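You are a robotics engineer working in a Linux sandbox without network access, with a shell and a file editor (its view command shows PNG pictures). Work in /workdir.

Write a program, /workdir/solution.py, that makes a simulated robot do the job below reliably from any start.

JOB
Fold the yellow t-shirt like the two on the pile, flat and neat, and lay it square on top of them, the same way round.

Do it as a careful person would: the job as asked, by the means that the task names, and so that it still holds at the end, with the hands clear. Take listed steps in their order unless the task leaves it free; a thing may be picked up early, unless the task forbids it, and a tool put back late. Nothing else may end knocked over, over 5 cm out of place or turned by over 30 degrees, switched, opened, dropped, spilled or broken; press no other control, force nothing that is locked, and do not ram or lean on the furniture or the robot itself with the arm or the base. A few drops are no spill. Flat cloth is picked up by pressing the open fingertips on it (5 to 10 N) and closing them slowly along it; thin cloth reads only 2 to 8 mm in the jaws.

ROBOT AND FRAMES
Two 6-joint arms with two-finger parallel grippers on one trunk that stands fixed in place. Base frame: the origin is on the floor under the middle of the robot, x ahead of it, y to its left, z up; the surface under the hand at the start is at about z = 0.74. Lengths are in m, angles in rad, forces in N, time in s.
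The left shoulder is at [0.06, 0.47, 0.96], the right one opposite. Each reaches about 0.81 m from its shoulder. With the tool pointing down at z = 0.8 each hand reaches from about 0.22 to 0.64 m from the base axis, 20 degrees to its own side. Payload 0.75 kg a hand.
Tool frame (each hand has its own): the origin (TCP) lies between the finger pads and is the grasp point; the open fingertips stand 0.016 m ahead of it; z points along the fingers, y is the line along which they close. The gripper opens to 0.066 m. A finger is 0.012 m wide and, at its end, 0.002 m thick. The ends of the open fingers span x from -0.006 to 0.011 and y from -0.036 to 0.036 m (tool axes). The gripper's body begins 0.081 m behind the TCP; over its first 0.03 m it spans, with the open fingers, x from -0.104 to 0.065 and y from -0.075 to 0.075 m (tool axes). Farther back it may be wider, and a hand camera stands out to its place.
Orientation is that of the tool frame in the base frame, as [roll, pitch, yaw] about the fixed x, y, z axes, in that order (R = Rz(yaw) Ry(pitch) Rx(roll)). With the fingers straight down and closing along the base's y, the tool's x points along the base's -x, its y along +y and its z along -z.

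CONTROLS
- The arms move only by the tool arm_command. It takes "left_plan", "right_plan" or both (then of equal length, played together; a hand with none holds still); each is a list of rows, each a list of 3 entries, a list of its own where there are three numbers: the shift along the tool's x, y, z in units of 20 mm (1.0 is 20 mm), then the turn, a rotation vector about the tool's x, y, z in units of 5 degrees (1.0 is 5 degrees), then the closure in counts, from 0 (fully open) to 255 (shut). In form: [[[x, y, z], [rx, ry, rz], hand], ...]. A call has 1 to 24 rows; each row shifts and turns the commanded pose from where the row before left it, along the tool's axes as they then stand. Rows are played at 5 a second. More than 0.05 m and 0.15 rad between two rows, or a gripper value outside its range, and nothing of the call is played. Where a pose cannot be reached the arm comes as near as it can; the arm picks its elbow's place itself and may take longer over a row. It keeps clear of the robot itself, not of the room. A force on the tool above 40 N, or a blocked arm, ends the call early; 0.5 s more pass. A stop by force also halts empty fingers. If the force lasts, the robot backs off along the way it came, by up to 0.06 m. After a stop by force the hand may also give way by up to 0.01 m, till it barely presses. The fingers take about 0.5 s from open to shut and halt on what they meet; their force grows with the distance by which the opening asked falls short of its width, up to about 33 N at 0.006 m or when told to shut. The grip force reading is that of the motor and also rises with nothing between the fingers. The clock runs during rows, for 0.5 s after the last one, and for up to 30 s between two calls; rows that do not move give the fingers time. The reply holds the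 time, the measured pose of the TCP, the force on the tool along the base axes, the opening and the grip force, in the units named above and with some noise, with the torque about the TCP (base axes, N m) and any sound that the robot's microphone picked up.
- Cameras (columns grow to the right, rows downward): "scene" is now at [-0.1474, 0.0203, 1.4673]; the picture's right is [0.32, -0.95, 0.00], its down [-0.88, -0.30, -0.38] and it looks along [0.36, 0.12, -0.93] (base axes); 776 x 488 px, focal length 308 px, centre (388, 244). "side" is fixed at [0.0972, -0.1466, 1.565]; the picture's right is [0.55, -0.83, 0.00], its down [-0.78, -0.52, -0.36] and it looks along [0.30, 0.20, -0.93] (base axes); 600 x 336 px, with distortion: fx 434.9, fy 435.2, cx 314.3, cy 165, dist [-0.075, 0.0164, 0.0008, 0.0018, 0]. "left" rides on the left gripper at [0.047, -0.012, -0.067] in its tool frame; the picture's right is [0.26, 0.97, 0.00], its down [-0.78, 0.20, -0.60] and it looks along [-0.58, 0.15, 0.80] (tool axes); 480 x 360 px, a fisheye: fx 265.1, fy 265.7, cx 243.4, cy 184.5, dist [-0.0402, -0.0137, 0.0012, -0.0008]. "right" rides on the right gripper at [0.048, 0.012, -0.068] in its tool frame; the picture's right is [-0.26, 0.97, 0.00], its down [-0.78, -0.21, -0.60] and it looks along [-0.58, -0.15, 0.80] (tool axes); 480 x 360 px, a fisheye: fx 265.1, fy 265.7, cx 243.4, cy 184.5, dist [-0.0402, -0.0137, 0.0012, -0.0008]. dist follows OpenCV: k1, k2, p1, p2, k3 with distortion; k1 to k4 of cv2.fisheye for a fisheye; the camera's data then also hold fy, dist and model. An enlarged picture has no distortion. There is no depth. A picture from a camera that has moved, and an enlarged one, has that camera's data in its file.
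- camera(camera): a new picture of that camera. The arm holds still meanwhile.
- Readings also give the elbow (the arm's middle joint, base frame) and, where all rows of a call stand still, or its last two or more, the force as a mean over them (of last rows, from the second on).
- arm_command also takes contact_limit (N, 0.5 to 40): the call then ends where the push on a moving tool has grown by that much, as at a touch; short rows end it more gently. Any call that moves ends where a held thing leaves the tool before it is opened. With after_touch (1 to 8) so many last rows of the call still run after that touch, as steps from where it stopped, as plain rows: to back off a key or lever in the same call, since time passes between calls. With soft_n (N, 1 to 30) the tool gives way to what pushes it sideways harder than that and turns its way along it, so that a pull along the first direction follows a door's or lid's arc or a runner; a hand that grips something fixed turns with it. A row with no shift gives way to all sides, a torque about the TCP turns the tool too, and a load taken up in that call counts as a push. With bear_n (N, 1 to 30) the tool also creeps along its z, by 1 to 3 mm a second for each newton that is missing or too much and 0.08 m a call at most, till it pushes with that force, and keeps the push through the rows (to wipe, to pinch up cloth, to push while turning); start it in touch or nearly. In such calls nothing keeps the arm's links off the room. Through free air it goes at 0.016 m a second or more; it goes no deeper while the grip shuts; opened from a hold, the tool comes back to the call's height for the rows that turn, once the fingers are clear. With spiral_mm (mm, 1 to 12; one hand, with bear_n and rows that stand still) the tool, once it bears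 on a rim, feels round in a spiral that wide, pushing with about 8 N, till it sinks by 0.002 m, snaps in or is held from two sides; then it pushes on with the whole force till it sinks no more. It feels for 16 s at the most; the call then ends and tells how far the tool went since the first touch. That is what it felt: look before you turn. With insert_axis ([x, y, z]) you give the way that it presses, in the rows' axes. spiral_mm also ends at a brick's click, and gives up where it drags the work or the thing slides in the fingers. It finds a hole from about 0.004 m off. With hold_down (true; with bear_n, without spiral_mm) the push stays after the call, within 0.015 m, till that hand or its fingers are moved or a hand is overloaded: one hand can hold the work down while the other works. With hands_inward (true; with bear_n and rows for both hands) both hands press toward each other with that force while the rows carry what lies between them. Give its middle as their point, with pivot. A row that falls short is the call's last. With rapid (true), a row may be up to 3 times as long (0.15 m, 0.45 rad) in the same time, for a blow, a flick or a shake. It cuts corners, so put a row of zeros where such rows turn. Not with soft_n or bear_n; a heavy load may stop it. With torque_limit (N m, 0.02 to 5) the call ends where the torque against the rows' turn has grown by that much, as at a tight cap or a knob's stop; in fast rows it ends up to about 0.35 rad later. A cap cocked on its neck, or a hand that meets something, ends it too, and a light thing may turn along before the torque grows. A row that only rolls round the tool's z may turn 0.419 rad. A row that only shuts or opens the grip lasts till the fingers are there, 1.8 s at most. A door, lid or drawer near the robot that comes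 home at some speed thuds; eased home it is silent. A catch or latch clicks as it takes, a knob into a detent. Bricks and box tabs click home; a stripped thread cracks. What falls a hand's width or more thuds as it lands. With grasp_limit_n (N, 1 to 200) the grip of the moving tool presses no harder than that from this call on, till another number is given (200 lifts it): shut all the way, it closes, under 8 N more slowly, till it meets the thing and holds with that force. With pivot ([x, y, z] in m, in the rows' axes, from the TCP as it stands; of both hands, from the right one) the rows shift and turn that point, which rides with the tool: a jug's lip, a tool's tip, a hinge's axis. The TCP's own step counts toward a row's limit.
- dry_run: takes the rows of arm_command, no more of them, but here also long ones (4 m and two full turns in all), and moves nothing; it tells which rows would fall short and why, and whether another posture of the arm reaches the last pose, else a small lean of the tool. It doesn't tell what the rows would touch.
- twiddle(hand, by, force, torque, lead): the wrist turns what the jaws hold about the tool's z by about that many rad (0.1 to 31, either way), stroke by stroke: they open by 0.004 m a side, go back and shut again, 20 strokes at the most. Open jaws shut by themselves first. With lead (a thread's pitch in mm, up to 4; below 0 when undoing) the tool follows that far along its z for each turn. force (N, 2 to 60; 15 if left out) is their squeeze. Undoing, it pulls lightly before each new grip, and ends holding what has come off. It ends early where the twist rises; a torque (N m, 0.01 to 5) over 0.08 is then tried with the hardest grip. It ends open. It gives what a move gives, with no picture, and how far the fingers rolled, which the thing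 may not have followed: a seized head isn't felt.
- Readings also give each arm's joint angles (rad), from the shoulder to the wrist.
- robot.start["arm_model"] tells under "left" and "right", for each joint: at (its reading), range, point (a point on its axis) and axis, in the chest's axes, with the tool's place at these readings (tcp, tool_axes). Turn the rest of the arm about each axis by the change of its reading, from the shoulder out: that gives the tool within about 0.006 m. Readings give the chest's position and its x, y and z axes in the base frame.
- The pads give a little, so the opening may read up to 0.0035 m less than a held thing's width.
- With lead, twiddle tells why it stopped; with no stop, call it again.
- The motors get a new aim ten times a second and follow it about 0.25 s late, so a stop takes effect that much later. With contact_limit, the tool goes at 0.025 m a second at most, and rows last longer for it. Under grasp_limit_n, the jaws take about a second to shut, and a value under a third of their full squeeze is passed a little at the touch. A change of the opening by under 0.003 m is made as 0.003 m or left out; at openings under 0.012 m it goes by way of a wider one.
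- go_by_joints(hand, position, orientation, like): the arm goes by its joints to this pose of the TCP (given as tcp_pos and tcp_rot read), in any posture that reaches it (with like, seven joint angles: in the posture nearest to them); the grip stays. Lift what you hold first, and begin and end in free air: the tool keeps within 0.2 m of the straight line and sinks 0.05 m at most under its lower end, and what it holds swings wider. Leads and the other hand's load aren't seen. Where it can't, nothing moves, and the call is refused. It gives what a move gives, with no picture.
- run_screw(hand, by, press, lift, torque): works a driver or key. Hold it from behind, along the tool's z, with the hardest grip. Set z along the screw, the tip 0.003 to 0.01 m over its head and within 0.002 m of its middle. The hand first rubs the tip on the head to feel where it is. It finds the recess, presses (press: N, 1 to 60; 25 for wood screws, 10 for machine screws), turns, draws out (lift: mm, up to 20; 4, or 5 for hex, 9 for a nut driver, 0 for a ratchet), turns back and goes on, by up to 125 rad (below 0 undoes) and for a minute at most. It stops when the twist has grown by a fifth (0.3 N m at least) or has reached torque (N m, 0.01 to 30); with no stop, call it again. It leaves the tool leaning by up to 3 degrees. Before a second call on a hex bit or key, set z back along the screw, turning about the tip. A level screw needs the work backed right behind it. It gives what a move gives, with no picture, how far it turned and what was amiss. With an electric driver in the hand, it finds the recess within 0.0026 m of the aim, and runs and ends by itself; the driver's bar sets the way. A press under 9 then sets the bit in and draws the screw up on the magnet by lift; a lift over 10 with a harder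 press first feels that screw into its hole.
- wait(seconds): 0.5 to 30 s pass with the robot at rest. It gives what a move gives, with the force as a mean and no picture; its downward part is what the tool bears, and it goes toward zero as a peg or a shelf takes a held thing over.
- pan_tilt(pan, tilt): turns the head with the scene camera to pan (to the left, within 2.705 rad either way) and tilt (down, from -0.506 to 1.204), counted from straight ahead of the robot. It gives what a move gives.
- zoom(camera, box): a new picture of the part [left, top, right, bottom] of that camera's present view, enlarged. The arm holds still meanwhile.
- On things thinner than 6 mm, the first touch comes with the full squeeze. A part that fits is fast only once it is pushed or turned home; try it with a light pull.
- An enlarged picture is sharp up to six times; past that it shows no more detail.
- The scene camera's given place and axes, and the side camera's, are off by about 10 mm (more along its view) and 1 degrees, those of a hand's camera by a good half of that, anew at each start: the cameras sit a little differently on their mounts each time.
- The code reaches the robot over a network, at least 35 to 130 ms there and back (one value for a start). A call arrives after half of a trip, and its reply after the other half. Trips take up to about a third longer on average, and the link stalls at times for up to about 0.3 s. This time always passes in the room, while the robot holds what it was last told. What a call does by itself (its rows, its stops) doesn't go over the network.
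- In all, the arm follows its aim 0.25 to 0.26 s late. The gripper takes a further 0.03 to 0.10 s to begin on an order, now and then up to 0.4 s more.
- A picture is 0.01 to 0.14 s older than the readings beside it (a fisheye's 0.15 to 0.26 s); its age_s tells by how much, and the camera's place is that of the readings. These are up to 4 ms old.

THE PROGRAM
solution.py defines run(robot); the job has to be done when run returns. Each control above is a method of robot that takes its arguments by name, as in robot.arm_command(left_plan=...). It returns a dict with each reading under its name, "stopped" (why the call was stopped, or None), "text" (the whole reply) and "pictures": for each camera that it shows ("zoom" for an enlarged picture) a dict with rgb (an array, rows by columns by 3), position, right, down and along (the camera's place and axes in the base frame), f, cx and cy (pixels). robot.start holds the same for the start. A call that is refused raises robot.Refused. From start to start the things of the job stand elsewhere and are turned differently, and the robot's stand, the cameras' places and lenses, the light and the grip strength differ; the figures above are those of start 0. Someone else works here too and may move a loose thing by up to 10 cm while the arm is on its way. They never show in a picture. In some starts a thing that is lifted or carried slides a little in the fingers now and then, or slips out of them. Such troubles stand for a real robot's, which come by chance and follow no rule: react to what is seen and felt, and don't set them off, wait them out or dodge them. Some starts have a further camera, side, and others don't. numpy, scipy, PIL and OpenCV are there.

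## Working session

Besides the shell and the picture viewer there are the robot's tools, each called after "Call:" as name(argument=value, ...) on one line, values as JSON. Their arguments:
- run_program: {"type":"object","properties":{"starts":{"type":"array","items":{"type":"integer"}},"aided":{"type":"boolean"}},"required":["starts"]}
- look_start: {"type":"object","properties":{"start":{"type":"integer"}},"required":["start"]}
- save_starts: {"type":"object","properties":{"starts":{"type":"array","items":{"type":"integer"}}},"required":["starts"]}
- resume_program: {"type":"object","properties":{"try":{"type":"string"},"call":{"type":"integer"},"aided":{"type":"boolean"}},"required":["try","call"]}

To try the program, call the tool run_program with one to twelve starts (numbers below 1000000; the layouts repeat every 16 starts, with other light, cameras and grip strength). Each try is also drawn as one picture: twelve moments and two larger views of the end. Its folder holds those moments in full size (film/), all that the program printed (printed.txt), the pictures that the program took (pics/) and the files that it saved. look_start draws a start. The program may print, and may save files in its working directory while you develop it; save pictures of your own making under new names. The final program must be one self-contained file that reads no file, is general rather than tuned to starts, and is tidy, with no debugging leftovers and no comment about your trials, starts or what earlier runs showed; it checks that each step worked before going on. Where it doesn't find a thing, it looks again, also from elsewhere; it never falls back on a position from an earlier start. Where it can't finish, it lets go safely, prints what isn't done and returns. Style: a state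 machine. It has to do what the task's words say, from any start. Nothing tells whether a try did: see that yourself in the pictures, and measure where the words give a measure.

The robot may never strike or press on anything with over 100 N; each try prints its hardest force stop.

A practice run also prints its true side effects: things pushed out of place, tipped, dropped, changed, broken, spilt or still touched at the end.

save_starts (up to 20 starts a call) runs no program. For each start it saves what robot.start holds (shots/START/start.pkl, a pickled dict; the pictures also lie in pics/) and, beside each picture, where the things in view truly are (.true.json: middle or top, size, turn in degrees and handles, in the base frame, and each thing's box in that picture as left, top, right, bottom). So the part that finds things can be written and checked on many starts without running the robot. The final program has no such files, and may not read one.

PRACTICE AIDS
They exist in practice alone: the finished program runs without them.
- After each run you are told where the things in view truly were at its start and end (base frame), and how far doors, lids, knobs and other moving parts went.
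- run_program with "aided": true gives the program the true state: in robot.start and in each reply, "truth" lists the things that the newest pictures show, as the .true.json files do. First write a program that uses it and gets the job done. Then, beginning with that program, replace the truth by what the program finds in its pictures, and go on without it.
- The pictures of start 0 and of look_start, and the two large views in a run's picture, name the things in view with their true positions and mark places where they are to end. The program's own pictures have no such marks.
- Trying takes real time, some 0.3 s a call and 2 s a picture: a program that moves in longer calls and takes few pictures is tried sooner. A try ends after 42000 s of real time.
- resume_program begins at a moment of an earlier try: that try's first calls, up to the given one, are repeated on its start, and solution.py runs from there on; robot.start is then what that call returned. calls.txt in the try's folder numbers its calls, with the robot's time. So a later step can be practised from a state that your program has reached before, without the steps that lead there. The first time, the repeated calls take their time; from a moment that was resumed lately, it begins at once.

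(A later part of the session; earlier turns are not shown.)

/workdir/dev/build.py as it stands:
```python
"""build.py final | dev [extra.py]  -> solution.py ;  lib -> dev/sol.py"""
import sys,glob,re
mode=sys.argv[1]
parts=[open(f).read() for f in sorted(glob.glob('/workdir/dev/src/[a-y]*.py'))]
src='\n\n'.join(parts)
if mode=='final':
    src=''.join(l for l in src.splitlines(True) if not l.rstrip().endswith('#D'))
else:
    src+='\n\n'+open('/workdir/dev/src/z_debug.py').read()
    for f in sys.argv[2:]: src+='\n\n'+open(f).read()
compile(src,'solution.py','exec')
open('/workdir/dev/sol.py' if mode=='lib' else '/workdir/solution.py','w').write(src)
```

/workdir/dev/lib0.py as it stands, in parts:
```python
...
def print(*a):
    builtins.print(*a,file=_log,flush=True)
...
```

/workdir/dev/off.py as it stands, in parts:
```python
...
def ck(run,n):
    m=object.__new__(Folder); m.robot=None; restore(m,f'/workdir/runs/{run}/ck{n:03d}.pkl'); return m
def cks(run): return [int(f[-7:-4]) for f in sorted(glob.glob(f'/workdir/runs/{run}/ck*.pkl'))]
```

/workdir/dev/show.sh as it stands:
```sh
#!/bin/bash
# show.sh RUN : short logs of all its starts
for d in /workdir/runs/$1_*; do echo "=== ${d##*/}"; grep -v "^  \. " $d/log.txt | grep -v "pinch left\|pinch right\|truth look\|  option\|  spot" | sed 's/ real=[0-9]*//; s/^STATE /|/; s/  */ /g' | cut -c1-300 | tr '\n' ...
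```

View /workdir/tmp/a.jpg

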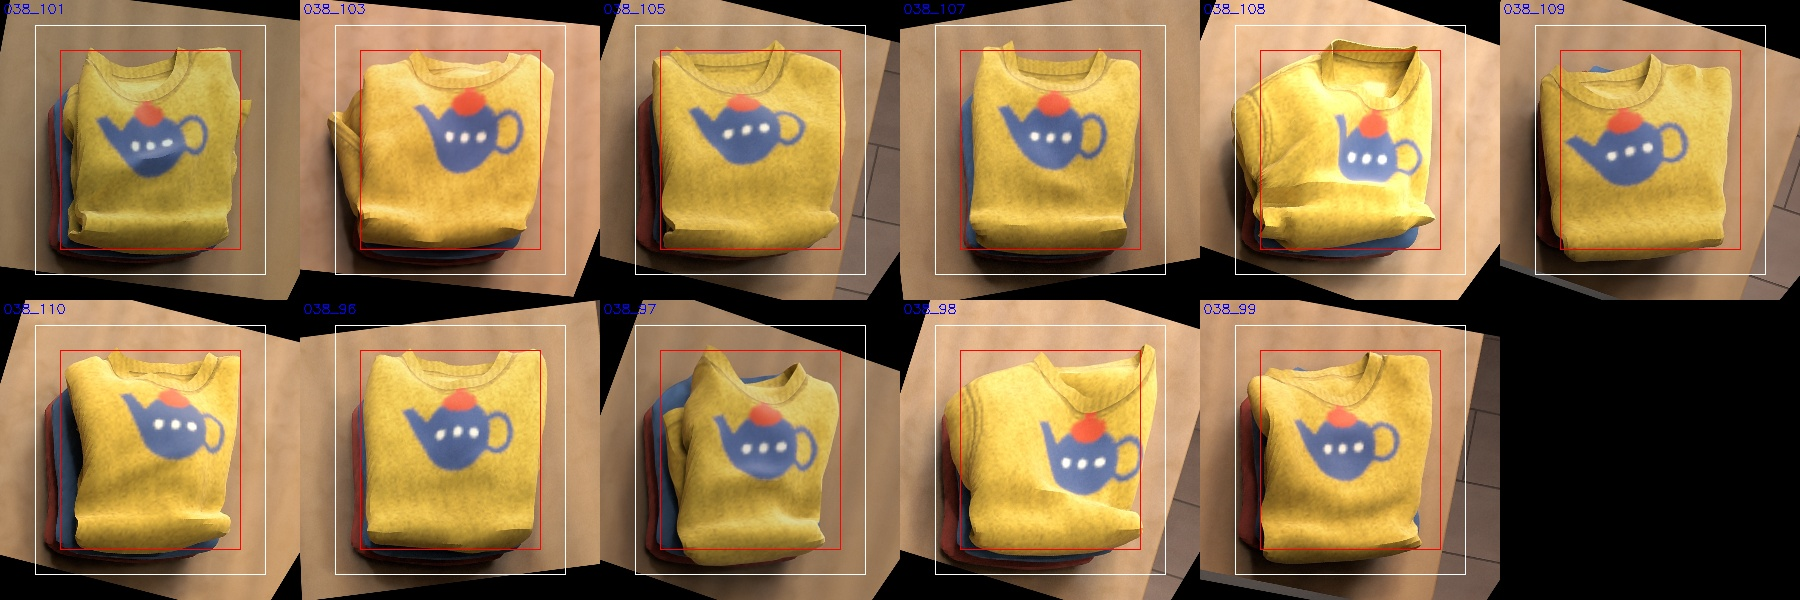

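```bash
cd /workdir; sed -i 's/grep -v "pinch left/grep -v "pile ends\\|pinch left/' dev/show.sh; dev/show.sh 038 | awk '/=== 038_start108/,/=== 038_start96/' | cut -c1-900; grep -n "" runs/038_start97/log.txt | sed -n '28,75p' | cut -c1-260
```

```text
=== 038_start108
|survey call=0 t=0.0  camera 4 [-0.004 -0.001 0.006 -0.014 -0.007 0.004 0.003 -0.001 -0.002 0.001] cost 1.5 worst 1.2 mm 
|assess call=8 t=8.1  hem 0.39 area 0.030 print False frame [0.459 0.32 ] [-0.313 -0.95 ] |choose_opening call=12 t=11.0  upper 0.32 |open_heap call=12 t=11.0  RETRY ['right']  RETRY ['right'] |spread call=22 t=27.3  span 0.3871160578827394 0.39 |lay_open call=30 t=34.6 
|assess call=32 t=39.9  hem 0.97 area 0.084 print True frame [0.72 0.114] [-1. 0.]  collar 0.0088 at [0.008 0.095] [-1. 0.] |hang_by_crease call=36 t=42.8 
|stretch_crease call=40 t=50.7  span 0.3457883856599192 asked 0.36700000000000005 |tuck_sides call=45 t=56.1  held [0.066 0.057] [-0.059 -0.048] [0.125 0.105]  held [0.067 0.078] [-0.058 -0.04 ] [0.124 0.118]  held [0.067 0.088] [-0.054 -0.054] [0.121 0.142] 
|check_strip call=54 t=76.5  strip [0.166 0.381] [0.65 0.101] [-0.995 -0.105] ends 0.024 0.396  edge [76. 77. 79. 79. 80. 81. 83. 84. 84. 82.]  edge [59. 65. 71. 75. 80. 83. 84. 84. 82. 79.]  strip collar 0.011122749867088555 [0.021 0.006] print [0.002 0.109]  bumps 0.013 off middle 0.021 |hang_by_crease call=58 t=80.1 
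|stretch_crease call=62 t=88.1  span 0.34913681472719127 asked 0.36700000000000005 |tuck_sides call=67 t=93.4  held [0.063 0.057] [-0.087 -0.046] [0.15 0.103]  held [0.047 0.078] [-0.088 -0.038] [0.135 0.116]  held [0.041 0.086] [-0.085 -0.044] [0.126 0.131] 
|check_strip call=76 t=112.0  strip [0.161 0.384] [0.646 0.128] [-0.983 -0.182] ends 0.018 0.401  edge [72. 75. 77. 78. 80. 81. 80. 80. 79. 77.]  edge [62. 69. 74. 79. 81. 82. 81. 77. 75. 73.]  strip collar 0.011127649682717074 [0.023 0.006] print [0.009 0.115]  bumps 0.009 off middle 0.023 |hang_by_crease call=80 t=115.6 
|stretch_crease call=84 t=123.2  span 0.35140890051241286 asked 0.36700000000000005 |tuck_sides call=89 t=128.7  held [0.063 0.057] [-0.097 -0.039] [0.16 0.095]  held [0.041 0.085] [-0.092 -0.039] [0.132 0.124] 
|check_strip call=95 t=141.1  strip [0.157 0.386] [0.651 0.13 ] [-0.982 -0.191] ends 0.000 0.402  edge [79. 77. 77. 78. 75. 77. 78. 78. 79. 78.]  edge [59. 66. 74. 78. 78. 79. 79. 78. 75. 73.]  strip collar 0.009339697325460168 [0.036 0.009] print [0.018 0.12 ]  bumps 0.014 off middle 0.036 |fetch_pile call=99 t=144.7 
|check_strip call=102 t=153.5  strip [0.157 0.385] [0.651 0.13 ] [-0.982 -0.191] ends -0.000 0.403  edge [79. 77. 77. 77. 75. 77. 77. 78. 79. 78.]  edge [59. 66. 74. 78. 78. 79. 80. 78. 75. 73.]  strip collar 0.009599364674275019 [0.039 0.01 ] print [0.018 0.12 ]  bumps 0.014 off middle 0.039 |take_strip call=106 t=155.5 |lay_on_pile call=110 t=163.2  pile again [-0. -0.] 
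|check_pile call=120 t=172.2  TRUE on pile: corners [[-88.0, 91.0], [79.0, 78.0], [81.0, -79.0], [-113.0, -47.0]] centre [-20. 16.] neck [ 10. -103.] own [[-48.0, -45.0], [-43.0, -36.0], [-36.0, -4.0], [-44.0, -24.0]] top 0.83 pile [0.423, -0.227, 0.77] -72.0  result size [0.02 0.012] low [-0.029 -0.009] high [-0.009 0.004] turn 8.0 out 0.009  packet edges L [ 93. 115. 118. 117. 114. 106. 98. 96.] R [79. 80. 80. 79. 78. 77. 74. 83.] ends [[-86, -108, -103], [100, 93, 78]] print [16. 6.] |finish call=123 t=175.8 |return_pile call=123 t=175.8  TRUE on pile: corners [[-89.0, 92.0], [78.0, 79.0], [82.0, -78.0], [-110.0, -48.0]] centre [-21. 15.] neck [ 11. -103.] own [[-48.0, -46.0], [-44.0, -36.0], [-37.0, -5.0], [-45.0, -24.0]] top 0.83 pile [0.448, -0.304, 0.77] -78.0  home [-0.007 -0.004] -18.499999999999993 |finish call=129 t=188.7 
=== 038_start109
|survey call=0 t=0.0  camera 4 [ 0.005 -0.004 -0.006 -0.015 0.011 0.001 0.001 -0. -0.002 0.001] cost 1.4 worst 1.1 mm 
|assess call=8 t=8.8  hem 0.40 area 0.030 print False frame [0.308 0.33 ] [-0.095 -0.996] |choose_opening call=12 t=11.8  upper 0.32 |open_heap call=12 t=11.8 |spread call=16 t=19.3  span 0.38860765311980494 0.39 |lay_open call=24 t=26.7 
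|assess call=26 t=32.1  hem 0.95 area 0.082 print True frame [0.731 0.117] [-1. 0.022]  collar 0.0104 at [0.012 0.106] [-1. 0.022] |hang_by_crease call=30 t=35.1 
|stretch_crease call=34 t=43.8  span 0.3480233010917924 asked 0.36700000000000005 |tuck_sides call=39 t=50.0  held [0.065 0.058] [-0.046 -0.069] [0.111 0.127]  held [0.075 0.064] [-0.045 -0.074] [0.12 0.139] 
|check_strip call=45 t=64.1  strip [0.154 0.386] [0.647 0.071] [-0.998 0.07 ] ends 0.019 0.394  edge [75. 73. 75. 76. 76. 76. 76. 76. 77. 77.]  edge [75. 77. 78. 76. 75. 75. 76. 77. 76. 75.]  strip collar 0.010794477016514667 [-0.013 0.002] print [-0.01 0.106]  bumps 0.004 off middle 0.013 |take_strip call=49 t=67.8 |lay_on_pile call=53 t=76.0  pile again [-0. 0.] 
|check_pile call=63 t=86.0  TRUE on pile: corners [[-86.0, 107.0], [64.0, 101.0], [78.0, -76.0], [-104.0, -73.0]] centre [-11. 23.] neck [-39. -79.] own [[-49.0, -53.0], [20.0, -38.0], [-22.0, -47.0], [-2.0, 7.0]] top 0.818 pile [0.348, -0.272, 0.77] -72.0  result size [0.009 0.005] low [-0.021 0.011] high [-0.012 0.016] turn 2.0 out 0.009  packet edges L [109. 110. 109. 108. 105. 103. 99. 99.] R [79. 79. 77. 75. 75. 71. 74. 72.] ends [[-82, -94, -82], [110, 108, 95]] print [-27. 3.] |finish call=66 t=89.8 
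=== 038_start110
|survey call=0 t=0.0  camera 4 [ 0.008 0.001 -0.01 -0.003 0.008 0.004 0. 0.003 -0.001 -0.003] cost 1.9 worst 1.4 mm 
|assess call=8 t=8.6  hem 0.44 area 0.031 print False frame [0.422 0.263] [-0.114 -0.993] |choose_opening call=12 t=11.7  upper 0.36 |open_heap call=12 t=11.7 |spread call=16 t=19.6  span 0.3880493408685657 0.39 |lay_open call=24 t=27.8 
|assess call=26 t=33.4  hem 0.88 area 0.085 print True frame [0.716 0.127] [-1. 0.022]  collar 0.0094 at [0.006 0.096] [-1. 0.022] |hang_by_crease call=30 t=36.5 
|stretch_crease call=34 t=45.3  span 0.34968178724203913 asked 0.36700000000000005 |tuck_sides call=39 t=51.7  held [0.064 0.059] [-0.051 -0.076] [0.115 0.134] 
|check_strip call=42 t=58.4  strip [0.155 0.378] [0.626 0.09 ] [-1. 0.017] ends 0.019 0.390  edge [72. 72. 73. 73. 72. 74. 76. 77. 77. 79.]  edge [66. 67. 67. 68. 71. 74. 75. 76. 77. 79.]  strip collar 0.010003129474808943 [0.014 0.002] print [-0.002 0.092]  bumps 0.004 off middle 0.014 |fetch_pile call=46 t=62.2 
|check_strip call=49 t=70.7  strip [0.155 0.378] [0.626 0.09 ] [-1. 0.017] ends 0.019 0.390  edge [72. 72. 73. 73. 72. 74. 76. 77. 77. 79.]  edge [66. 67. 67. 68. 70. 74. 76. 76. 77. 79.]  strip collar 0.01013508474709143 [0.014 0.002] print [-0.002 0.092]  bumps 0.004 off middle 0.014 |take_strip call=53 t=72.8 |lay_on_pile call=57 t=80.8  pile again [-0. -0.] 
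|check_pile call=67 t=91.1  TRUE on pile: corners [[-74.0, 92.0], [70.0, 93.0], [87.0, -88.0], [-81.0, -80.0]] centre [ 1. 12.] neck [ 17. -92.] own [[-35.0, -39.0], [39.0, -43.0], [-32.0, -45.0], [1.0, -28.0]] top 0.822 pile [0.441, -0.213, 0.77] -77.0  result size [-0.012 0.005] low [0.01 0.004] high [-0.003 0.008] turn -2.0 out 0.009  packet edges L [85. 80. 75. 70. 68. 73. 75. 75.] R [87. 86. 85. 83. 79. 75. 74. 78.] ends [[-91, -86, -95], [99, 103, 88]] print [ 18. -21.] |finish call=70 t=94.8 |return_pile call=70 t=94.8  TRUE on pile: corners [[-74.0, 94.0], [70.0, 94.0], [86.0, -89.0], [-83.0, -80.0]] centre [ 0. 12.] neck [ 16. -92.] own [[-37.0, -39.0], [37.0, -43.0], [-33.0, -45.0], [1.0, -28.0]] top 0.822 pile [0.451, -0.252, 0.77] -82.0  home [-0.009 -0.003] 0.49999999999999434 |finish call=76 t=107.9 
=== 038_start96
28:   span 0.3847414409821804 0.39
29:STATE lay_open call=24 t=26.2 real=381
30:  . t=29.7 real=457 n=14 l:[0.495 0.302 0.755] lag[ 0 -3 -5] F[11 -2 -7] o=2.5 r:[ 0.494 -0.085  0.752] lag[-1  0 -8] F[13 10 -7] o=2.3
31:  . t=31.5 real=493 n=6 l:[0.491 0.327 0.83 ] lag[ -4  -3 -10] F[ 1  0 -6] o=21.6 r:[ 0.491 -0.113  0.826] lag[ -4  -3 -14] F[ 0  1 -6] o=22.3
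32:STATE assess call=26 t=31.5 real=493
33:  . t=34.5 real=500 n=12 l:[0.239 0.5   1.006] lag[-1  0 -4] F[ 3  1 -2] o=32.7 r:[ 0.237 -0.496  1.004] lag[-3  4 -6] F[ 1  0 -5] o=32.2
34:   truth look [[0.327, 0.243, 0.742], [0.342, -0.033, 0.751], [0.512, -0.108, 0.748], [0.51, 0.298, 0.751]] [0.624, 0.093, 0.742] open 0.72 top 0.774 corners [[0.327, 0.243], [0.341, -0.035], [0.533, -0.107], [0.538, 0.301]]
35:   pile ends [29.7   31.747 36.825 34.778] [0.877 0.859 1.495 0.769]
36:   pile ends [28.52  32.769 38.191 33.942] [0.75  0.837 1.704 0.709]
37:   hem 0.88 area 0.090 print True frame [0.73  0.113] [-1.    -0.018]
38:   collar 0.0115 at [0.014 0.075] [-1.    -0.018]
39:STATE hang_by_crease call=30 t=34.5 real=504
40:   option 1 left 2.33 0.00 [0.65 0.1 ] [-1.  0.]
41:   pinch left meet [0.612 0.022] place [0.614 0.027] cost 1.95 fingers [ 0.571 -0.299 -0.765] y [0.464 0.886 0.   ] right meet [0.369 0.032] place [0.369 0.038] cost 0.38 fingers [ 0.479  0.009 -0.878] y [-0.018  1.     0.   ]
42:  . t=39.0 real=513 n=15 l:[0.612 0.026 0.787] lag[-3 -1  2] F[-14  12   4] o=42.6 r:[0.369 0.033 0.783] lag[ 0 -5 -2] F[ -5 -13   4] o=42.1
43:  . t=40.3 real=533 n=3 l:[0.616 0.023 0.748] lag[ 0 -5 10] F[-12  11   9] o=42.3 r:[0.373 0.039 0.746] lag[ 4 -2  8] F[ -5 -12  10] o=42.3
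44:  . t=42.7 real=596 n=9 l:[0.612 0.024 0.753] lag[ -1   2 -17] F[ 15 -14  -7] o=2.1 r:[0.37  0.032 0.754] lag[  1  -3 -16] F[ 5 13 -7] o=3.9
45:STATE stretch_crease call=34 t=42.7 real=596
46:  . t=43.7 real=621 n=2 l:[0.611 0.026 0.796] lag[ -3   3 -24] F[ 2 -2 -7] o=2.1 r:[0.37  0.029 0.8  ] lag[  0  -6 -20] F[ 3  6 -7] o=3.9
47:  . t=45.8 real=669 n=7 l:[0.603 0.038 1.049] lag[ -2  -2 -21] F[ 20 -18   5] o=2.1 r:[0.278 0.038 1.066] lag[-1 -2 -4] F[ -3 -19  -9] o=3.9
48:  . t=46.6 real=685 n=1 l:[0.606 0.038 1.065] lag[-5 -2 -5] F[-14  10  -6] o=2.1 r:[0.273 0.04  1.065] lag[ 1  0 -5] F[2 9 5] o=3.9
49:  . t=47.3 real=698 n=1 l:[0.613 0.036 1.07 ] lag[-6 -4  0] F[ 4 -5  5] o=2.1 r:[0.269 0.04  1.061] lag[ 4  0 -9] F[ 5 15  6] o=3.9
50:  . t=48.4 real=716 n=2 l:[0.619 0.03  1.055] lag[ -7 -10 -15] F[ 17 -16   6] o=2.1 r:[0.268 0.039 1.06 ] lag[  9  -1 -10] F[ 2  0 -3] o=3.9
51:   span 0.351278243998858 asked 0.36700000000000005
52:STATE tuck_sides call=39 t=48.4 real=716
53:  . t=52.4 real=805 n=17 l:[0.62  0.037 0.761] lag[-6 -4  1] F[-16  13   5] o=2.1 r:[0.267 0.044 0.75 ] lag[  9  -4 -10] F[ 9 17 -4] o=3.9
54:   held [0.063 0.056] [-0.045 -0.08 ] [0.108 0.136]
55:  . t=54.9 real=863 n=9 l:[0.624 0.029 1.053] lag[ -2 -11 -17] F[ 19 -19   6] o=2.1 r:[0.268 0.043 1.064] lag[ 9  3 -6] F[ 3 -6 -7] o=3.7
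56:  . t=59.4 real=965 n=19 l:[0.62  0.026 0.76 ] lag[-5 -4  0] F[-18  14   4] o=2.1 r:[0.267 0.044 0.752] lag[ 8 -5 -8] F[ 8 18 -3] o=3.7
57:   held [0.074 0.056] [-0.048 -0.083] [0.122 0.139]
58:  . t=61.6 real=1013 n=7 l:[0.639 0.009 0.843] lag[ 0 -1  3] F[-15  14   2] o=22.1 r:[0.247 0.02  0.824] lag[  2  -8 -16] F[ 2  7 -6] o=21.6
59:STATE check_strip call=45 t=61.6 real=1013
60:  . t=63.2 real=1032 n=15 l:[0.605 0.042 0.779] lag[ 365 -458 -231] F[ 7 -5  0] o=32.2 r:[0.244 0.006 0.837] lag[   4  506 -173] F[ -4 -12   1] o=31.7
61:   TEXT ['time_s: 63.2', 'stops so far: 1, the hardest at 77 N', 'stopped in row 3 (left hand): the force on the tool passed its limit at 77 N (the readings are from after the stop); the commanded pose is now the measured one']
62:   FAILED stopped in row 3 (left hand): the force on the tool passed its limit at 77 N (the readings are from after the stop); the commanded pose is now the measured one
63:STATE recover call=46 t=63.2 real=1032
64:STATE release call=46 t=63.2 real=1032
65:  . t=64.2 real=1050 n=2 l:[0.591 0.087 0.769] lag[-15  20 -39] F[ 15 -11  -6] o=32.2 r:[ 0.245 -0.018  0.858] lag[  1   1 -10] F[ 6 12 -3] o=31.7
66:STATE check_strip call=47 t=64.2 real=1050
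67:  . t=67.7 real=1067 n=14 l:[0.233 0.513 1.005] lag[-7 13 -5] F[ 1  0 -5] o=32.2 r:[ 0.232 -0.496  1.003] lag[-8  4 -7] F[-4  3 -5] o=31.7
68:   truth look [[0.216, 0.122, 0.731], [0.232, 0.069, 0.742], [0.531, 0.126, 0.746], [0.483, 0.066, 0.741]] [0.584, 0.095, 0.742] open 0.45 top 0.77 corners [[0.22, 0.166], [0.233, 0.004], [0.58, 0.015], [0.594, 0.141]]
69:   pile ends [30.055 31.427 36.814 35.443] [0.846 0.918 1.49  0.746]
70:   pile ends [28.257 32.587 38.008 33.678] [0.722 0.846 1.73  0.703]
71:   strip [0.149 0.375] [0.614 0.082] [-0.999  0.052] ends 0.018 0.385
72:   edge [74. 73. 72. 72. 71. 72. 73. 73. 74. 76.]
73:   edge [69. 72. 69. 68. 70. 71. 70. 69. 69. 75.]
74:   strip collar 0.009042554680576012 [-0.016  0.004] print [-0.006  0.094]
75:   bumps 0.007 off middle 0.016
```

```bash
cd /workdir; grep -n "" runs/038_start100/log.txt | sed -n '22,50p' | cut -c1-400; cat dev/rows.py; cat dev/pick.py; cat dev/off.py
```

```text
22:  . t=22.2 real=306 n=7 l:[0.279 0.232 1.074] lag[-1  2 -6] F[ 0 -1 -4] o=2.5 r:[ 0.282 -0.007  1.065] lag[  2   3 -15] F[ 0 -1 -5] o=2.9
23:  . t=22.9 real=322 n=1 l:[0.283 0.246 1.08 ] lag[3 1 0] F[ 6 -5  3] o=2.5 r:[ 0.283 -0.021  1.069] lag[  3   4 -11] F[ 7 15  6] o=2.9
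24:  . t=23.7 real=337 n=1 l:[0.283 0.259 1.082] lag[ 3 -1  2] F[ 6 -4  3] o=2.5 r:[ 0.283 -0.037  1.069] lag[  3   3 -11] F[ 8 15  5] o=2.9
25:  . t=24.5 real=351 n=1 l:[0.283 0.274 1.081] lag[ 3 -1  1] F[ 6 -4  2] o=2.5 r:[ 0.282 -0.051  1.07 ] lag[  2   4 -10] F[ 8 11  5] o=2.9
26:  . t=25.3 real=366 n=1 l:[0.283 0.29  1.082] lag[3 0 2] F[ 6 -4  3] o=2.5 r:[ 0.282 -0.066  1.071] lag[ 2  4 -9] F[ 7 12  4] o=2.9
27:  . t=26.1 real=381 n=1 l:[0.283 0.305 1.081] lag[3 0 1] F[ 7 -6  3] o=2.5 r:[ 0.282 -0.082  1.073] lag[ 2  3 -7] F[ 7 11  4] o=2.9
28:   span 0.38714899066447034 0.39
29:STATE lay_open call=24 t=26.1 real=383
30:  . t=29.5 real=463 n=14 l:[0.494 0.306 0.75 ] lag[ -1   1 -10] F[11 -2 -6] o=2.5 r:[ 0.494 -0.089  0.743] lag[ -1  -4 -17] F[14 10 -7] o=2.9
31:  . t=31.3 real=495 n=6 l:[0.489 0.329 0.826] lag[ -6  -1 -14] F[ 0 -1 -6] o=22.3 r:[ 0.49  -0.112  0.824] lag[ -5  -2 -16] F[ 3  2 -5] o=21.6
32:STATE assess call=26 t=31.3 real=495
33:  . t=34.2 real=502 n=12 l:[0.24  0.502 1.006] lag[ 0  2 -4] F[ 3  1 -1] o=32.4 r:[ 0.235 -0.497  1.006] lag[-5  3 -4] F[ 1  0 -4] o=31.7
34:   truth look [[0.336, 0.242, 0.742], [0.355, -0.052, 0.744], [0.499, -0.096, 0.744], [0.512, 0.3, 0.741]] [0.626, 0.097, 0.742] open 0.69 top 0.776 corners [[0.336, 0.242], [0.355, -0.052], [0.56, -0.042], [0.546, 0.287]]
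35:   pile ends [29.188 29.896 33.788 33.08 ] [0.721 0.759 1.706 0.815]
36:   pile ends [27.682 32.645 36.903 31.94 ] [0.75  0.792 1.728 0.729]
37:   hem 0.97 area 0.085 print True frame [0.722 0.117] [-0.999 -0.047]
38:   collar 0.0104 at [0.013 0.088] [-0.999 -0.047]
39:STATE hang_by_crease call=30 t=34.2 real=505
40:   option 1 left 1.88 0.00 [0.65 0.1 ] [-1.  0.]
41:   pinch left meet [0.592 0.023] place [0.594 0.028] cost 1.27 fingers [ 0.61  -0.207 -0.765] y [0.322 0.947 0.   ] right meet [0.364 0.025] place [0.364 0.031] cost 0.61 fingers [ 0.644  0.03  -0.765] y [-0.047  0.999  0.   ]
42:  . t=38.5 real=514 n=14 l:[0.59  0.032 0.784] lag[-4  3 -1] F[-10  12   4] o=42.5 r:[0.365 0.03  0.788] lag[ 2 -1  3] F[ -4 -11   5] o=41.8
43:  . t=39.7 real=533 n=3 l:[0.598 0.025 0.747] lag[ 1 -2  9] F[-10  10   9] o=42.5 r:[0.368 0.033 0.748] lag[ 6  1 10] F[ -4 -11  12] o=41.8
44:  . t=42.1 real=593 n=9 l:[0.592 0.024 0.748] lag[ -3   4 -22] F[ 8 -7 -7] o=4.3 r:[0.364 0.024 0.755] lag[  1  -2 -15] F[ 4 14 -8] o=3.2
45:STATE stretch_crease call=34 t=42.1 real=593
46:  . t=43.2 real=625 n=2 l:[0.591 0.024 0.796] lag[ -4   4 -24] F[ 3 -4 -7] o=4.3 r:[0.363 0.023 0.802] lag[  0  -3 -18] F[ 1  5 -6] o=3.2
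47:  . t=45.1 real=681 n=7 l:[0.606 0.041 1.05 ] lag[  1   1 -20] F[ 4 -4  0] o=4.3 r:[0.28  0.044 1.054] lag[  0   4 -16] F[ 1  3 -3] o=3.2
48:  . t=45.9 real=702 n=1 l:[0.608 0.038 1.067] lag[-4 -2 -3] F[-14  12  -5] o=4.3 r:[0.276 0.044 1.057] lag[  4   4 -13] F[ 4 23  4] o=3.2
49:  . t=46.9 real=728 n=2 l:[0.614 0.032 1.054] lag[ -5  -8 -16] F[-5  4 -4] o=4.3 r:[0.273 0.042 1.057] lag[  8   2 -13] F[ 5 18  4] o=3.2
50:  . t=48.0 real=751 n=2 l:[0.619 0.028 1.059] lag[ -7 -12 -11] F[ 10 -12   5] o=4.3 r:[0.271 0.04  1.056] lag[ 13   0 -14] F[ 6 24  5] o=3.2
"""rows.py RUN size tag,tag,... : one row a start, the last picture of each tag ('+tag' = first)"""
import sys,cv2,glob,numpy as np
S=int(sys.argv[2]); R=[]
for d in sorted(sum([glob.glob(f'/workdir/runs/{r}' if '_' in r else f'/workdir/runs/{r}_*') for r in sys.argv[1].split(',')],[])):
    T=[]
    for tag in sys.argv[3].split(','):
        fs=sorted(glob.glob(d+f'/v*_{tag.lstrip("+")}.jpg')); o=np.zeros((S,S,3),np.uint8)
        if fs:
            f=fs[0 if tag[0]=='+' else -1]; im=cv2.imread(f); k=min(S/im.shape[1],S/im.shape[0]); im=cv2.resize(im,None,fx=k,fy=k,interpolation=cv2.INTER_AREA)[:S,:S]; o[:im.shape[0],:im.shape[1]]=im
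            cv2.putText(o,d.split('/')[-1].replace('start','')+' '+f.split('/')[-1][1:-4],(3,13),0,.42,(255,0,0),1)
        T.append(o)
    R.append(np.hstack(T))
cv2.imwrite('/workdir/tmp/a.jpg',np.vstack(R))
"""pick.py cols size run:i,j,k ...  -> tmp/a.jpg"""
import sys,cv2,glob,numpy as np
cols,S=int(sys.argv[1]),int(sys.argv[2]); T=[]
for a in sys.argv[3:]:
    r,ids=a.split(':')
    for d in sorted(glob.glob(f'/workdir/runs/{r}')):
        fs=sorted(glob.glob(d+'/v[0-9]*.jpg'))
        sel=[f for f in fs if any((i.isdigit() and int(i)==int(f.split('/')[-1][1:3])) or (not i.isdigit() and i in f.split('/')[-1]) for i in ids.split(','))]
        for f in sel:
            im=cv2.imread(f); k=min(S/im.shape[1],S/im.shape[0]); im=cv2.resize(im,None,fx=k,fy=k,interpolation=cv2.INTER_AREA)[:S,:S]
            o=np.zeros((S,S,3),np.uint8); o[:im.shape[0],:im.shape[1]]=im
            cv2.putText(o,d.split('/')[-1].replace('start','')+' '+f.split('/')[-1][1:-4],(3,13),0,.42,(255,0,0),1); T.append(o)
T+=[T[0]*0]*(-len(T)%cols)
cv2.imwrite('/workdir/tmp/a.jpg',np.vstack([np.hstack(T[i:i+cols]) for i in range(0,len(T),cols)]))
import sys,os; sys.path.insert(0,'/workdir/dev'); os.chdir('/workdir/tmp')
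from sol import *
import pickle,json,glob,re
def loadpic(f):
    j=json.load(open(f[:-4]+'.json'))
    j={k:(np.array(v) if isinstance(v,list) else v) for k,v in j.items()}; j['rgb']=cv2.imread(f)[:,:,::-1].copy(); return j
def zooms(run): return sorted(glob.glob(f'/workdir/runs/{run}/pics/*zoom.png'))
def draw(im,P,xy,c,closed=True): cv2.polylines(im,[np.round(P.pixel(xy)).astype(np.int32)],closed,c,1)
def dots(im,P,xy,c,r=2):
    for p in np.round(P.pixel(np.reshape(xy,(-1,2)))).astype(int): cv2.circle(im,tuple(int(v) for v in p),r,c,-1)
def sheet(T,n,f='a.jpg'):
    h=max(t.shape[0] for t in T); w=max(t.shape[1] for t in T); T=[np.pad(t,((0,h-t.shape[0]),(0,w-t.shape[1]),(0,0))) for t in T]; T+=[T[0]*0]*(-len(T)%n)
    cv2.imwrite('/workdir/tmp/'+f,np.vstack([np.hstack(T[i:i+n]) for i in range(0,len(T),n)]))
def ck(run,n):
    m=object.__new__(Folder); m.robot=None; restore(m,f'/workdir/runs/{run}/ck{n:03d}.pkl'); return m
def cks(run): return [int(f[-7:-4]) for f in sorted(glob.glob(f'/workdir/runs/{run}/ck*.pkl'))]
```

```bash
cd /workdir; ls runs/038_start97 | head -50; sed -n '44,48p;58,63p' runs/038_start97/calls.txt | cut -c1-1500; grep -n "" runs/038_start97/log.txt | sed -n '76,120p' | cut -c1-330 | grep -v "pile ends"
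```

```text
calls.txt
ck000.pkl
ck008.pkl
ck012.pkl
ck016.pkl
ck024.pkl
ck026.pkl
ck030.pkl
ck034.pkl
ck039.pkl
ck045.pkl
ck046.pkl
ck047.pkl
ck051.pkl
ck054.pkl
ck058.pkl
ck061.pkl
ck062.pkl
ck066.pkl
ck070.pkl
ck080.pkl
ck083.pkl
ck089.pkl
film
film.png
log.txt
mont0.jpg
over.pkl
pics
printed.txt
solution.py
v00_assess.jpg
v01_hang.jpg
v02_assess.jpg
v03_held.jpg
v04_held.jpg
v05_check_strip.jpg
v06_check_strip.jpg
v07_check_strip.jpg
v08_packet.jpg
v09_over.jpg
v10_laid.jpg
v11_check_pile.jpg
v12_return_pile.jpg
44 59.4 s zoom
45 61.6 s arm_command
46 63.2 s arm_command
47 64.2 s arm_command
48 67.7 s arm_command
58 79.9 s zoom
59 83.5 s arm_command
60 83.5 s zoom
61 84.7 s arm_command
62 88.7 s arm_command
63 92.0 s arm_command
76:STATE fetch_pile call=51 t=67.7 real=1071
77:  . t=71.7 real=1081 n=15 r:[ 0.534 -0.447  0.757] lag[-5  4 -3] F[1 0 4] o=59.8
78:  . t=74.9 real=1093 n=13 r:[ 0.492 -0.284  0.747] lag[-3  7  0] F[5 2 3] o=59.8
79:  . t=77.3 real=1098 n=9 r:[ 0.506 -0.34   0.93 ] lag[ -2  -1 -10] F[12  0 -1] o=59.8
80:STATE check_strip call=54 t=77.3 real=1098
81:  . t=79.5 real=1102 n=8 l:[0.234 0.513 1.007] lag[-6 13 -3] F[ 2  1 -2] o=32.2 r:[ 0.241 -0.498  1.008] lag[ 1  2 -2] F[ 4 -3  2] o=31.7
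82:   truth look [[0.216, 0.122, 0.731], [0.232, 0.069, 0.742], [0.531, 0.126, 0.746], [0.483, 0.066, 0.741]] [0.584, 0.095, 0.742] open 0.45 top 0.77 corners [[0.22, 0.166], [0.233, 0.004], [0.58, 0.015], [0.594, 0.141]]
85:   strip [0.149 0.375] [0.613 0.082] [-0.999  0.052] ends 0.018 0.385
86:   edge [74. 73. 72. 72. 72. 72. 73. 73. 74. 76.]
87:   edge [69. 72. 68. 68. 70. 71. 70. 69. 70. 76.]
88:   strip collar 0.009372825101486704 [0.006 0.006] print [-0.006  0.094]
89:   bumps 0.007 off middle 0.006
90:STATE take_strip call=58 t=79.5 real=1105
91:   pinch left meet [0.421 0.14 ] place [0.415 0.14 ] cost 0.44 fingers [-0.03  -0.564 -0.825] y [ 0.999 -0.052  0.   ] right meet [0.416 0.043] place [0.41  0.044] cost 0.49 fingers [ 0.034  0.643 -0.765] y [-0.999  0.052  0.   ]
92:  . t=83.5 real=1111 n=14 l:[0.394 0.157 0.77 ] lag[-21  16 -15] F[-5  3  4] o=58.2 r:[0.406 0.043 0.784] lag[-4 -1 -1] F[-7 -8  6] o=58.7
93:  . t=84.7 real=1128 n=3 l:[0.413 0.145 0.756] lag[-17  16  18] F[ 6 -3  1] o=56.8 r:[0.41  0.046 0.755] lag[-2  2 17] F[8 8 0] o=59.6
94:   TEXT ['time_s: 84.7', 'stops so far: 2, the hardest at 77 N', 'stopped in row 3 (left hand): the force on the tool passed its limit at 53 N (the readings are from after the stop); the commanded pose is now the measured one']
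95:   FAILED stopped in row 3 (left hand): the force on the tool passed its limit at 53 N (the readings are from after the stop); the commanded pose is now the measured one
96:STATE recover call=61 t=84.7 real=1128
97:STATE release call=61 t=84.7 real=1128
98:  . t=88.7 real=1225 n=2 l:[0.412 0.168 0.778] lag[-1 -2 -7] F[ 8 -4 -7] o=31.5 r:[0.411 0.018 0.778] lag[ 0 -3 -7] F[10 10 -7] o=32.0
99:STATE check_strip call=62 t=88.7 real=1225
100:  . t=92.0 real=1239 n=14 l:[0.237 0.497 1.007] lag[-3 -3 -3] F[ 1 -1 -6] o=31.5 r:[ 0.237 -0.499  1.005] lag[-3  1 -5] F[-1  1 -6] o=32.0
101:   truth look [[0.221, 0.126, 0.738], [0.24, 0.068, 0.742], [0.528, 0.116, 0.747], [0.475, 0.061, 0.741]] [0.577, 0.077, 0.742] open 0.44 top 0.77 corners [[0.241, 0.003], [0.564, -0.004], [0.592, 0.123], [0.231, 0.17]]
104:   strip [0.155 0.364] [0.607 0.065] [-0.995  0.105] ends 0.022 0.379
105:   edge [74. 74. 71. 70. 70. 72. 74. 76. 77. 78.]
106:   edge [72. 76. 72. 72. 72. 71. 70. 72. 76. 78.]
107:   strip collar 0.010031832101218222 [-0.014  0.005] print [-0.008  0.097]
108:   bumps 0.009 off middle 0.014
109:STATE take_strip call=66 t=92.0 real=1244
110:   pinch left meet [0.419 0.135] place [0.413 0.135] cost 0.46 fingers [-0.059 -0.562 -0.825] y [ 0.995 -0.105  0.   ] right meet [0.409 0.04 ] place [0.403 0.04 ] cost 0.47 fingers [ 0.067  0.641 -0.765] y [-0.995  0.105 -0.   ]
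111:  . t=95.9 real=1251 n=14 l:[0.408 0.138 0.791] lag[-5  3  6] F[-8  5  3] o=58.7 r:[0.399 0.04  0.791] lag[-4 -1  6] F[-8 -8  4] o=58.0
112:  . t=97.7 real=1290 n=3 l:[0.42  0.128 0.757] lag[ 4 -5 19] F[-8  6 23] o=58.2 r:[0.404 0.045 0.754] lag[-1  4 16] F[-6 -8 11] o=57.7
113:  . t=100.6 real=1387 n=9 l:[0.416 0.133 0.764] lag[-6  0 -6] F[10 -6 -8] o=6.2 r:[0.407 0.039 0.762] lag[-4 -2 -8] F[ 6  8 -9] o=6.7
114:STATE lay_on_pile call=70 t=100.6 real=1387
115:  . t=102.4 real=1430 n=6 l:[0.412 0.137 0.999] lag[ -7  -2 -11] F[ 1 -3 -5] o=6.2 r:[0.402 0.036 0.998] lag[ -6   4 -12] F[ 3  4 -7] o=6.7
118:   pile again [ 0. -0.]
119:  . t=105.1 real=1504 n=9 l:[ 0.567 -0.11   0.97 ] lag[-4 -2 -3] F[-15  17  -3] o=5.3 r:[ 0.601 -0.208  0.978] lag[-4  3  5] F[-21  -1  -1] o=6.7
120:  . t=108.3 real=1578 n=12 l:[ 0.398 -0.164  0.809] lag[ 5  2 -3] F[ 4 -4 -1] o=5.3 r:[ 0.421 -0.263  0.805] lag[-5  6  1] F[10  2 -5] o=6.7
```

```bash
cd /workdir; python3 dev/build.py lib dev/x_par.py; cat > tmp/j.py <<'E'
import sys; sys.path.insert(0,'/workdir/dev')
from off import *
for run in sys.argv[1:]:
  print(run)
  for n in cks(run):
    m=ck(run,n); r=m.arms.reading
    k=[k for k in r if 'joint' in k]
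    print(n,m.state_name.ljust(15),*[np.round(r[x],2) for x in k], np.round(r['left_elbow'],2))
E
python3 tmp/j.py 038_start97 038_start96; python3 - <<'E'
import pickle
s=pickle.load(open('/workdir/shots/100/start.pkl','rb'))
for j in s['arm_model']['left']['joints'] if 'joints' in s['arm_model']['left'] else [s['arm_model']['left']]: print(j)
E
```

```text
038_start97
0 survey          [0.93 0.39 0.   1.16 0.   1.61 0.92] [0.63 0.15 0.   1.6  0.   1.4  0.62] [0.16 0.33 1.21]
8 assess          [ 0.49  0.4   0.    1.81  0.74  0.61 -1.31] [ 0.61  0.5   0.    1.65  0.63  0.61 -1.09] [ 1.74 -4.36] [ 4.19 -1.92] [0.21 0.39 1.21]
12 open_heap       [-0.52 -0.68  0.    2.32  0.31  1.43 -1.25] [-0.52 -0.72  0.    2.33  0.3   1.45 -1.25] [ 1.74 -4.19] [ 4.19 -1.74] [-0.06  0.4   1.23]
16 spread          [ 0.74  0.73  0.    1.48  0.31  0.76 -1.  ] [ 0.63  0.7   0.    1.52  0.24  0.69 -0.73] [ 1.92 -4.01] [ 3.66 -2.27] [0.24 0.3  1.14]
24 lay_open        [ 0.4  -0.43  0.    1.91  0.3   1.46 -1.  ] [ 1.    0.07  0.    1.42  0.13  1.34 -0.41] [ 1.92 -4.01] [ 3.32 -2.62] [-0.    0.5   1.26]
26 assess          [ 0.16  0.45  0.    1.72  0.44  0.92 -1.51] [ 0.6   0.68  0.    1.31  0.3   0.94 -0.96] [ 1.57 -4.54] [ 4.01 -2.09] [0.24 0.44 1.2 ]
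30 hang_by_crease  [-0.52 -0.69  0.    2.32  0.3   1.42 -1.26] [-0.51 -0.72  0.    2.34  0.29  1.43 -1.23] [ 1.74 -4.19] [ 4.19 -1.74] [-0.06  0.4   1.23]
34 stretch_crease  [ 0.72  1.15  0.    0.78 -0.28  0.57  0.42] [ 1.18  0.95  0.    1.12 -0.58  0.96  1.47] [ 3.49 -2.62] [ 1.57 -4.54] [0.29 0.27 1.03]
39 tuck_sides      [ 0.69  0.79  0.    0.55 -0.11  0.93  0.19] [ 1.38  0.69  0.    0.56 -0.52  1.78  1.24] [ 3.14 -2.79] [ 1.74 -4.19] [0.26 0.31 1.13]
45 check_strip     [ 0.7   1.18  0.    0.44 -0.17  0.81  0.27] [ 1.21  0.74  0.    1.18 -0.    1.26  1.21] [ 3.32 -2.79] [ 1.74 -4.19] [0.29 0.28 1.02]
46 release         [ 0.69  1.06  0.    0.85 -0.18  0.65  0.27] [ 1.21  0.66  0.    1.28 -0.01  1.22  1.18] [ 3.32 -2.79] [ 1.74 -4.19] [0.28 0.28 1.06]
47 check_strip     [ 0.65  0.94  0.    1.09 -0.15  0.58  0.21] [ 1.19  0.57  0.    1.37 -0.01  1.23  1.17] [ 3.14 -2.79] [ 1.74 -4.19] [0.28 0.3  1.09]
51 fetch_pile      [-0.56 -0.67  0.    2.3   0.26  1.45 -1.29] [-0.52 -0.73  0.    2.35  0.29  1.44 -1.23] [ 1.74 -4.36] [ 4.19 -1.74] [-0.06  0.4   1.23]
54 check_strip     [-0.56 -0.67  0.    2.3   0.26  1.45 -1.29] [ 0.1   0.21  0.    1.78  0.52  0.92 -1.16] [ 4.19 -1.92] [-0.06  0.4   1.23]
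58 take_strip      [-0.56 -0.67  0.    2.3   0.26  1.45 -1.29] [-0.52 -0.71  0.    2.32  0.3   1.43 -1.24] [ 1.74 -4.36] [ 4.19 -1.74] [-0.06  0.4   1.23]
61 release         [ 0.5   0.64  0.    1.8   0.96  0.68 -1.91] [ 0.83  0.89  0.    1.33  0.92  0.55 -1.41] [ 1.05 -4.89] [ 4.36 -1.57] [0.26 0.36 1.16]
62 check_strip     [ 0.46  0.56  0.    1.85  0.91  0.73 -1.88] [ 0.79  0.78  0.    1.45  0.92  0.56 -1.44] [ 1.05 -4.89] [ 4.36 -1.57] [0.25 0.38 1.18]
66 take_strip      [-0.5  -0.7   0.    2.32  0.3   1.43 -1.23] [-0.55 -0.71  0.    2.34  0.31  1.44 -1.28] [ 1.74 -4.19] [ 4.19 -1.74] [-0.07  0.4   1.23]
70 lay_on_pile     [ 0.52  0.64  0.    1.75  0.92  0.71 -1.86] [ 0.84  0.84  0.    1.4   0.92  0.49 -1.36] [ 1.22 -4.89] [ 4.36 -1.57] [0.26 0.36 1.16]
80 check_pile      [ 1.01  0.7   0.    1.41  1.2   0.22 -1.32] [-0.06  0.58  0.    1.73  1.    1.52 -2.37] [ 1.74 -4.36] [ 5.41 -0.7 ] [0.19 0.27 1.15]
83 return_pile     [-0.52 -0.72  0.    2.33  0.3   1.44 -1.25] [-0.53 -0.71  0.    2.32  0.31  1.45 -1.25] [ 1.74 -4.19] [ 4.19 -1.74] [-0.07  0.39  1.23]
89 finish          [-0.52 -0.72  0.    2.32  0.3   1.44 -1.25] [-0.54 -0.7   0.    2.33  0.3   1.44 -1.26] [ 1.74 -4.19] [ 4.19 -1.74] [-0.07  0.39  1.23]
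038_start96
0 survey          [0.78 0.4  0.   1.34 0.   1.43 0.77] [0.89 0.19 0.   1.4  0.   1.56 0.88] [0.18 0.35 1.21]
8 assess          [ 0.54  0.31  0.    1.95  0.79  0.55 -1.33] [ 0.67  0.4   0.    1.8   0.67  0.53 -1.1 ] [ 1.74 -4.36] [ 4.19 -1.92] [0.19 0.39 1.23]
12 open_heap       [-0.53 -0.7   0.    2.33  0.3   1.44 -1.26] [-0.52 -0.7   0.    2.33  0.3   1.42 -1.24] [ 1.74 -4.19] [ 4.19 -1.74] [-0.07  0.39  1.23]
16 spread          [ 1.02  0.63  0.    1.67  0.06  0.56 -0.18] [ 0.67  0.72  0.    1.45  0.08  0.91 -0.71] [ 2.79 -3.14] [ 3.66 -2.27] [0.18 0.28 1.17]
24 lay_open        [ 0.42 -0.44  0.    1.92  0.29  1.46 -0.98] [ 0.98  0.07  0.    1.42  0.14  1.35 -0.43] [ 1.92 -4.01] [ 3.49 -2.62] [-0.01  0.5   1.26]
26 assess          [ 0.16  0.43  0.    1.75  0.44  0.91 -1.5 ] [ 0.59  0.7   0.    1.29  0.31  0.96 -0.96] [ 1.57 -4.54] [ 4.01 -2.09] [0.24 0.44 1.21]
30 hang_by_crease  [-0.53 -0.71  0.    2.33  0.3   1.43 -1.26] [-0.52 -0.7   0.    2.33  0.3   1.42 -1.24] [ 1.74 -4.19] [ 4.19 -1.74] [-0.07  0.39  1.23]
34 stretch_crease  [ 0.74  1.08  0.    0.93 -0.44  0.52  0.65] [ 1.25  1.03  0.    1.   -0.68  1.06  1.6 ] [ 3.66 -2.44] [ 1.4  -4.54] [0.28 0.27 1.05]
39 tuck_sides      [ 0.72  0.81  0.    0.46 -0.21  1.03  0.34] [ 1.4   0.66  0.    0.66 -0.61  1.71  1.28] [ 3.32 -2.62] [ 1.74 -4.19] [0.26 0.3  1.12]
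42 check_strip     [ 0.72  1.2   0.    0.45 -0.29  0.87  0.47] [ 1.23  0.74  0.    1.18 -0.06  1.23  1.25] [ 3.49 -2.62] [ 1.74 -4.19] [0.29 0.27 1.01]
46 take_strip      [-0.53 -0.71  0.    2.33  0.3   1.43 -1.26] [-0.5  -0.71  0.    2.33  0.29  1.42 -1.23] [ 1.74 -4.19] [ 4.19 -1.74] [-0.07  0.39  1.23]
50 lay_on_pile     [ 0.48  0.65  0.    1.76  0.93  0.68 -1.83] [ 0.79  0.99  0.    1.07  0.61  0.76 -1.16] [ 1.22 -4.89] [ 4.19 -1.92] [0.26 0.37 1.16]
60 check_pile      [ 1.03  0.7   0.    1.42  1.31  0.56 -1.67] [-0.3  -0.02  0.    2.63  1.1   1.19 -2.53] [ 1.4  -4.71] [ 5.58 -0.52] [0.18 0.27 1.15]
63 finish          [-0.53 -0.71  0.    2.33  0.3   1.44 -1.26] [-0.52 -0.7   0.    2.32  0.3   1.43 -1.24] [ 1.74 -4.19] [ 4.19 -1.74] [-0.07  0.39  1.23]
{'at': [1.04458, 0.16336, 0.0, 1.31144, -0.0007, 1.68285, 1.04161], 'range': [[-3.05433, 3.05433], [-1.81514, 1.22173], [0.0, 0.0], [0.03491, 3.10669], [-3.05433, 3.05433], [-1.8326, 2.19911], [-3.05433, 3.05433]], 'point': [[0.06, 0.47, -0.0481], [0.06, 0.47, 0.0], [0.06, 0.47, 0.0], [0.114, 0.377, 0.2863], [0.214, 0.2049, 0.3055], [0.264, 0.1188, 0.3151], [0.2632, 0.1203, 0.2103]], 'axis': [[0.0, 0.0, -1.0], [0.8647, 0.5022, 0.0], [0.0, 0.0, 0.0], [0.8647, 0.5022, 0.0], [-0.4999, 0.8608, -0.0958], [0.8647, 0.5023, 0.0006], [0.0075, -0.0143, 0.9999]], 'slides': [False, False, False, False, False, False, False], 'tcp': [0.2626, 0.1216, 0.1153], 'tool_axes': [[-1.0, 0.0021, 0.0068], [0.0022, 0.9999, 0.0142], [-0.0067, 0.0143, -0.9999]]}
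```

```bash
cd /workdir; python3 dev/rows.py 038_start101,038_start103,038_start105,038_start109,038_start110 380 assess,+check_strip,packet,over,laid
```

```text
(no output)
```

View /workdir/tmp/a.jpg

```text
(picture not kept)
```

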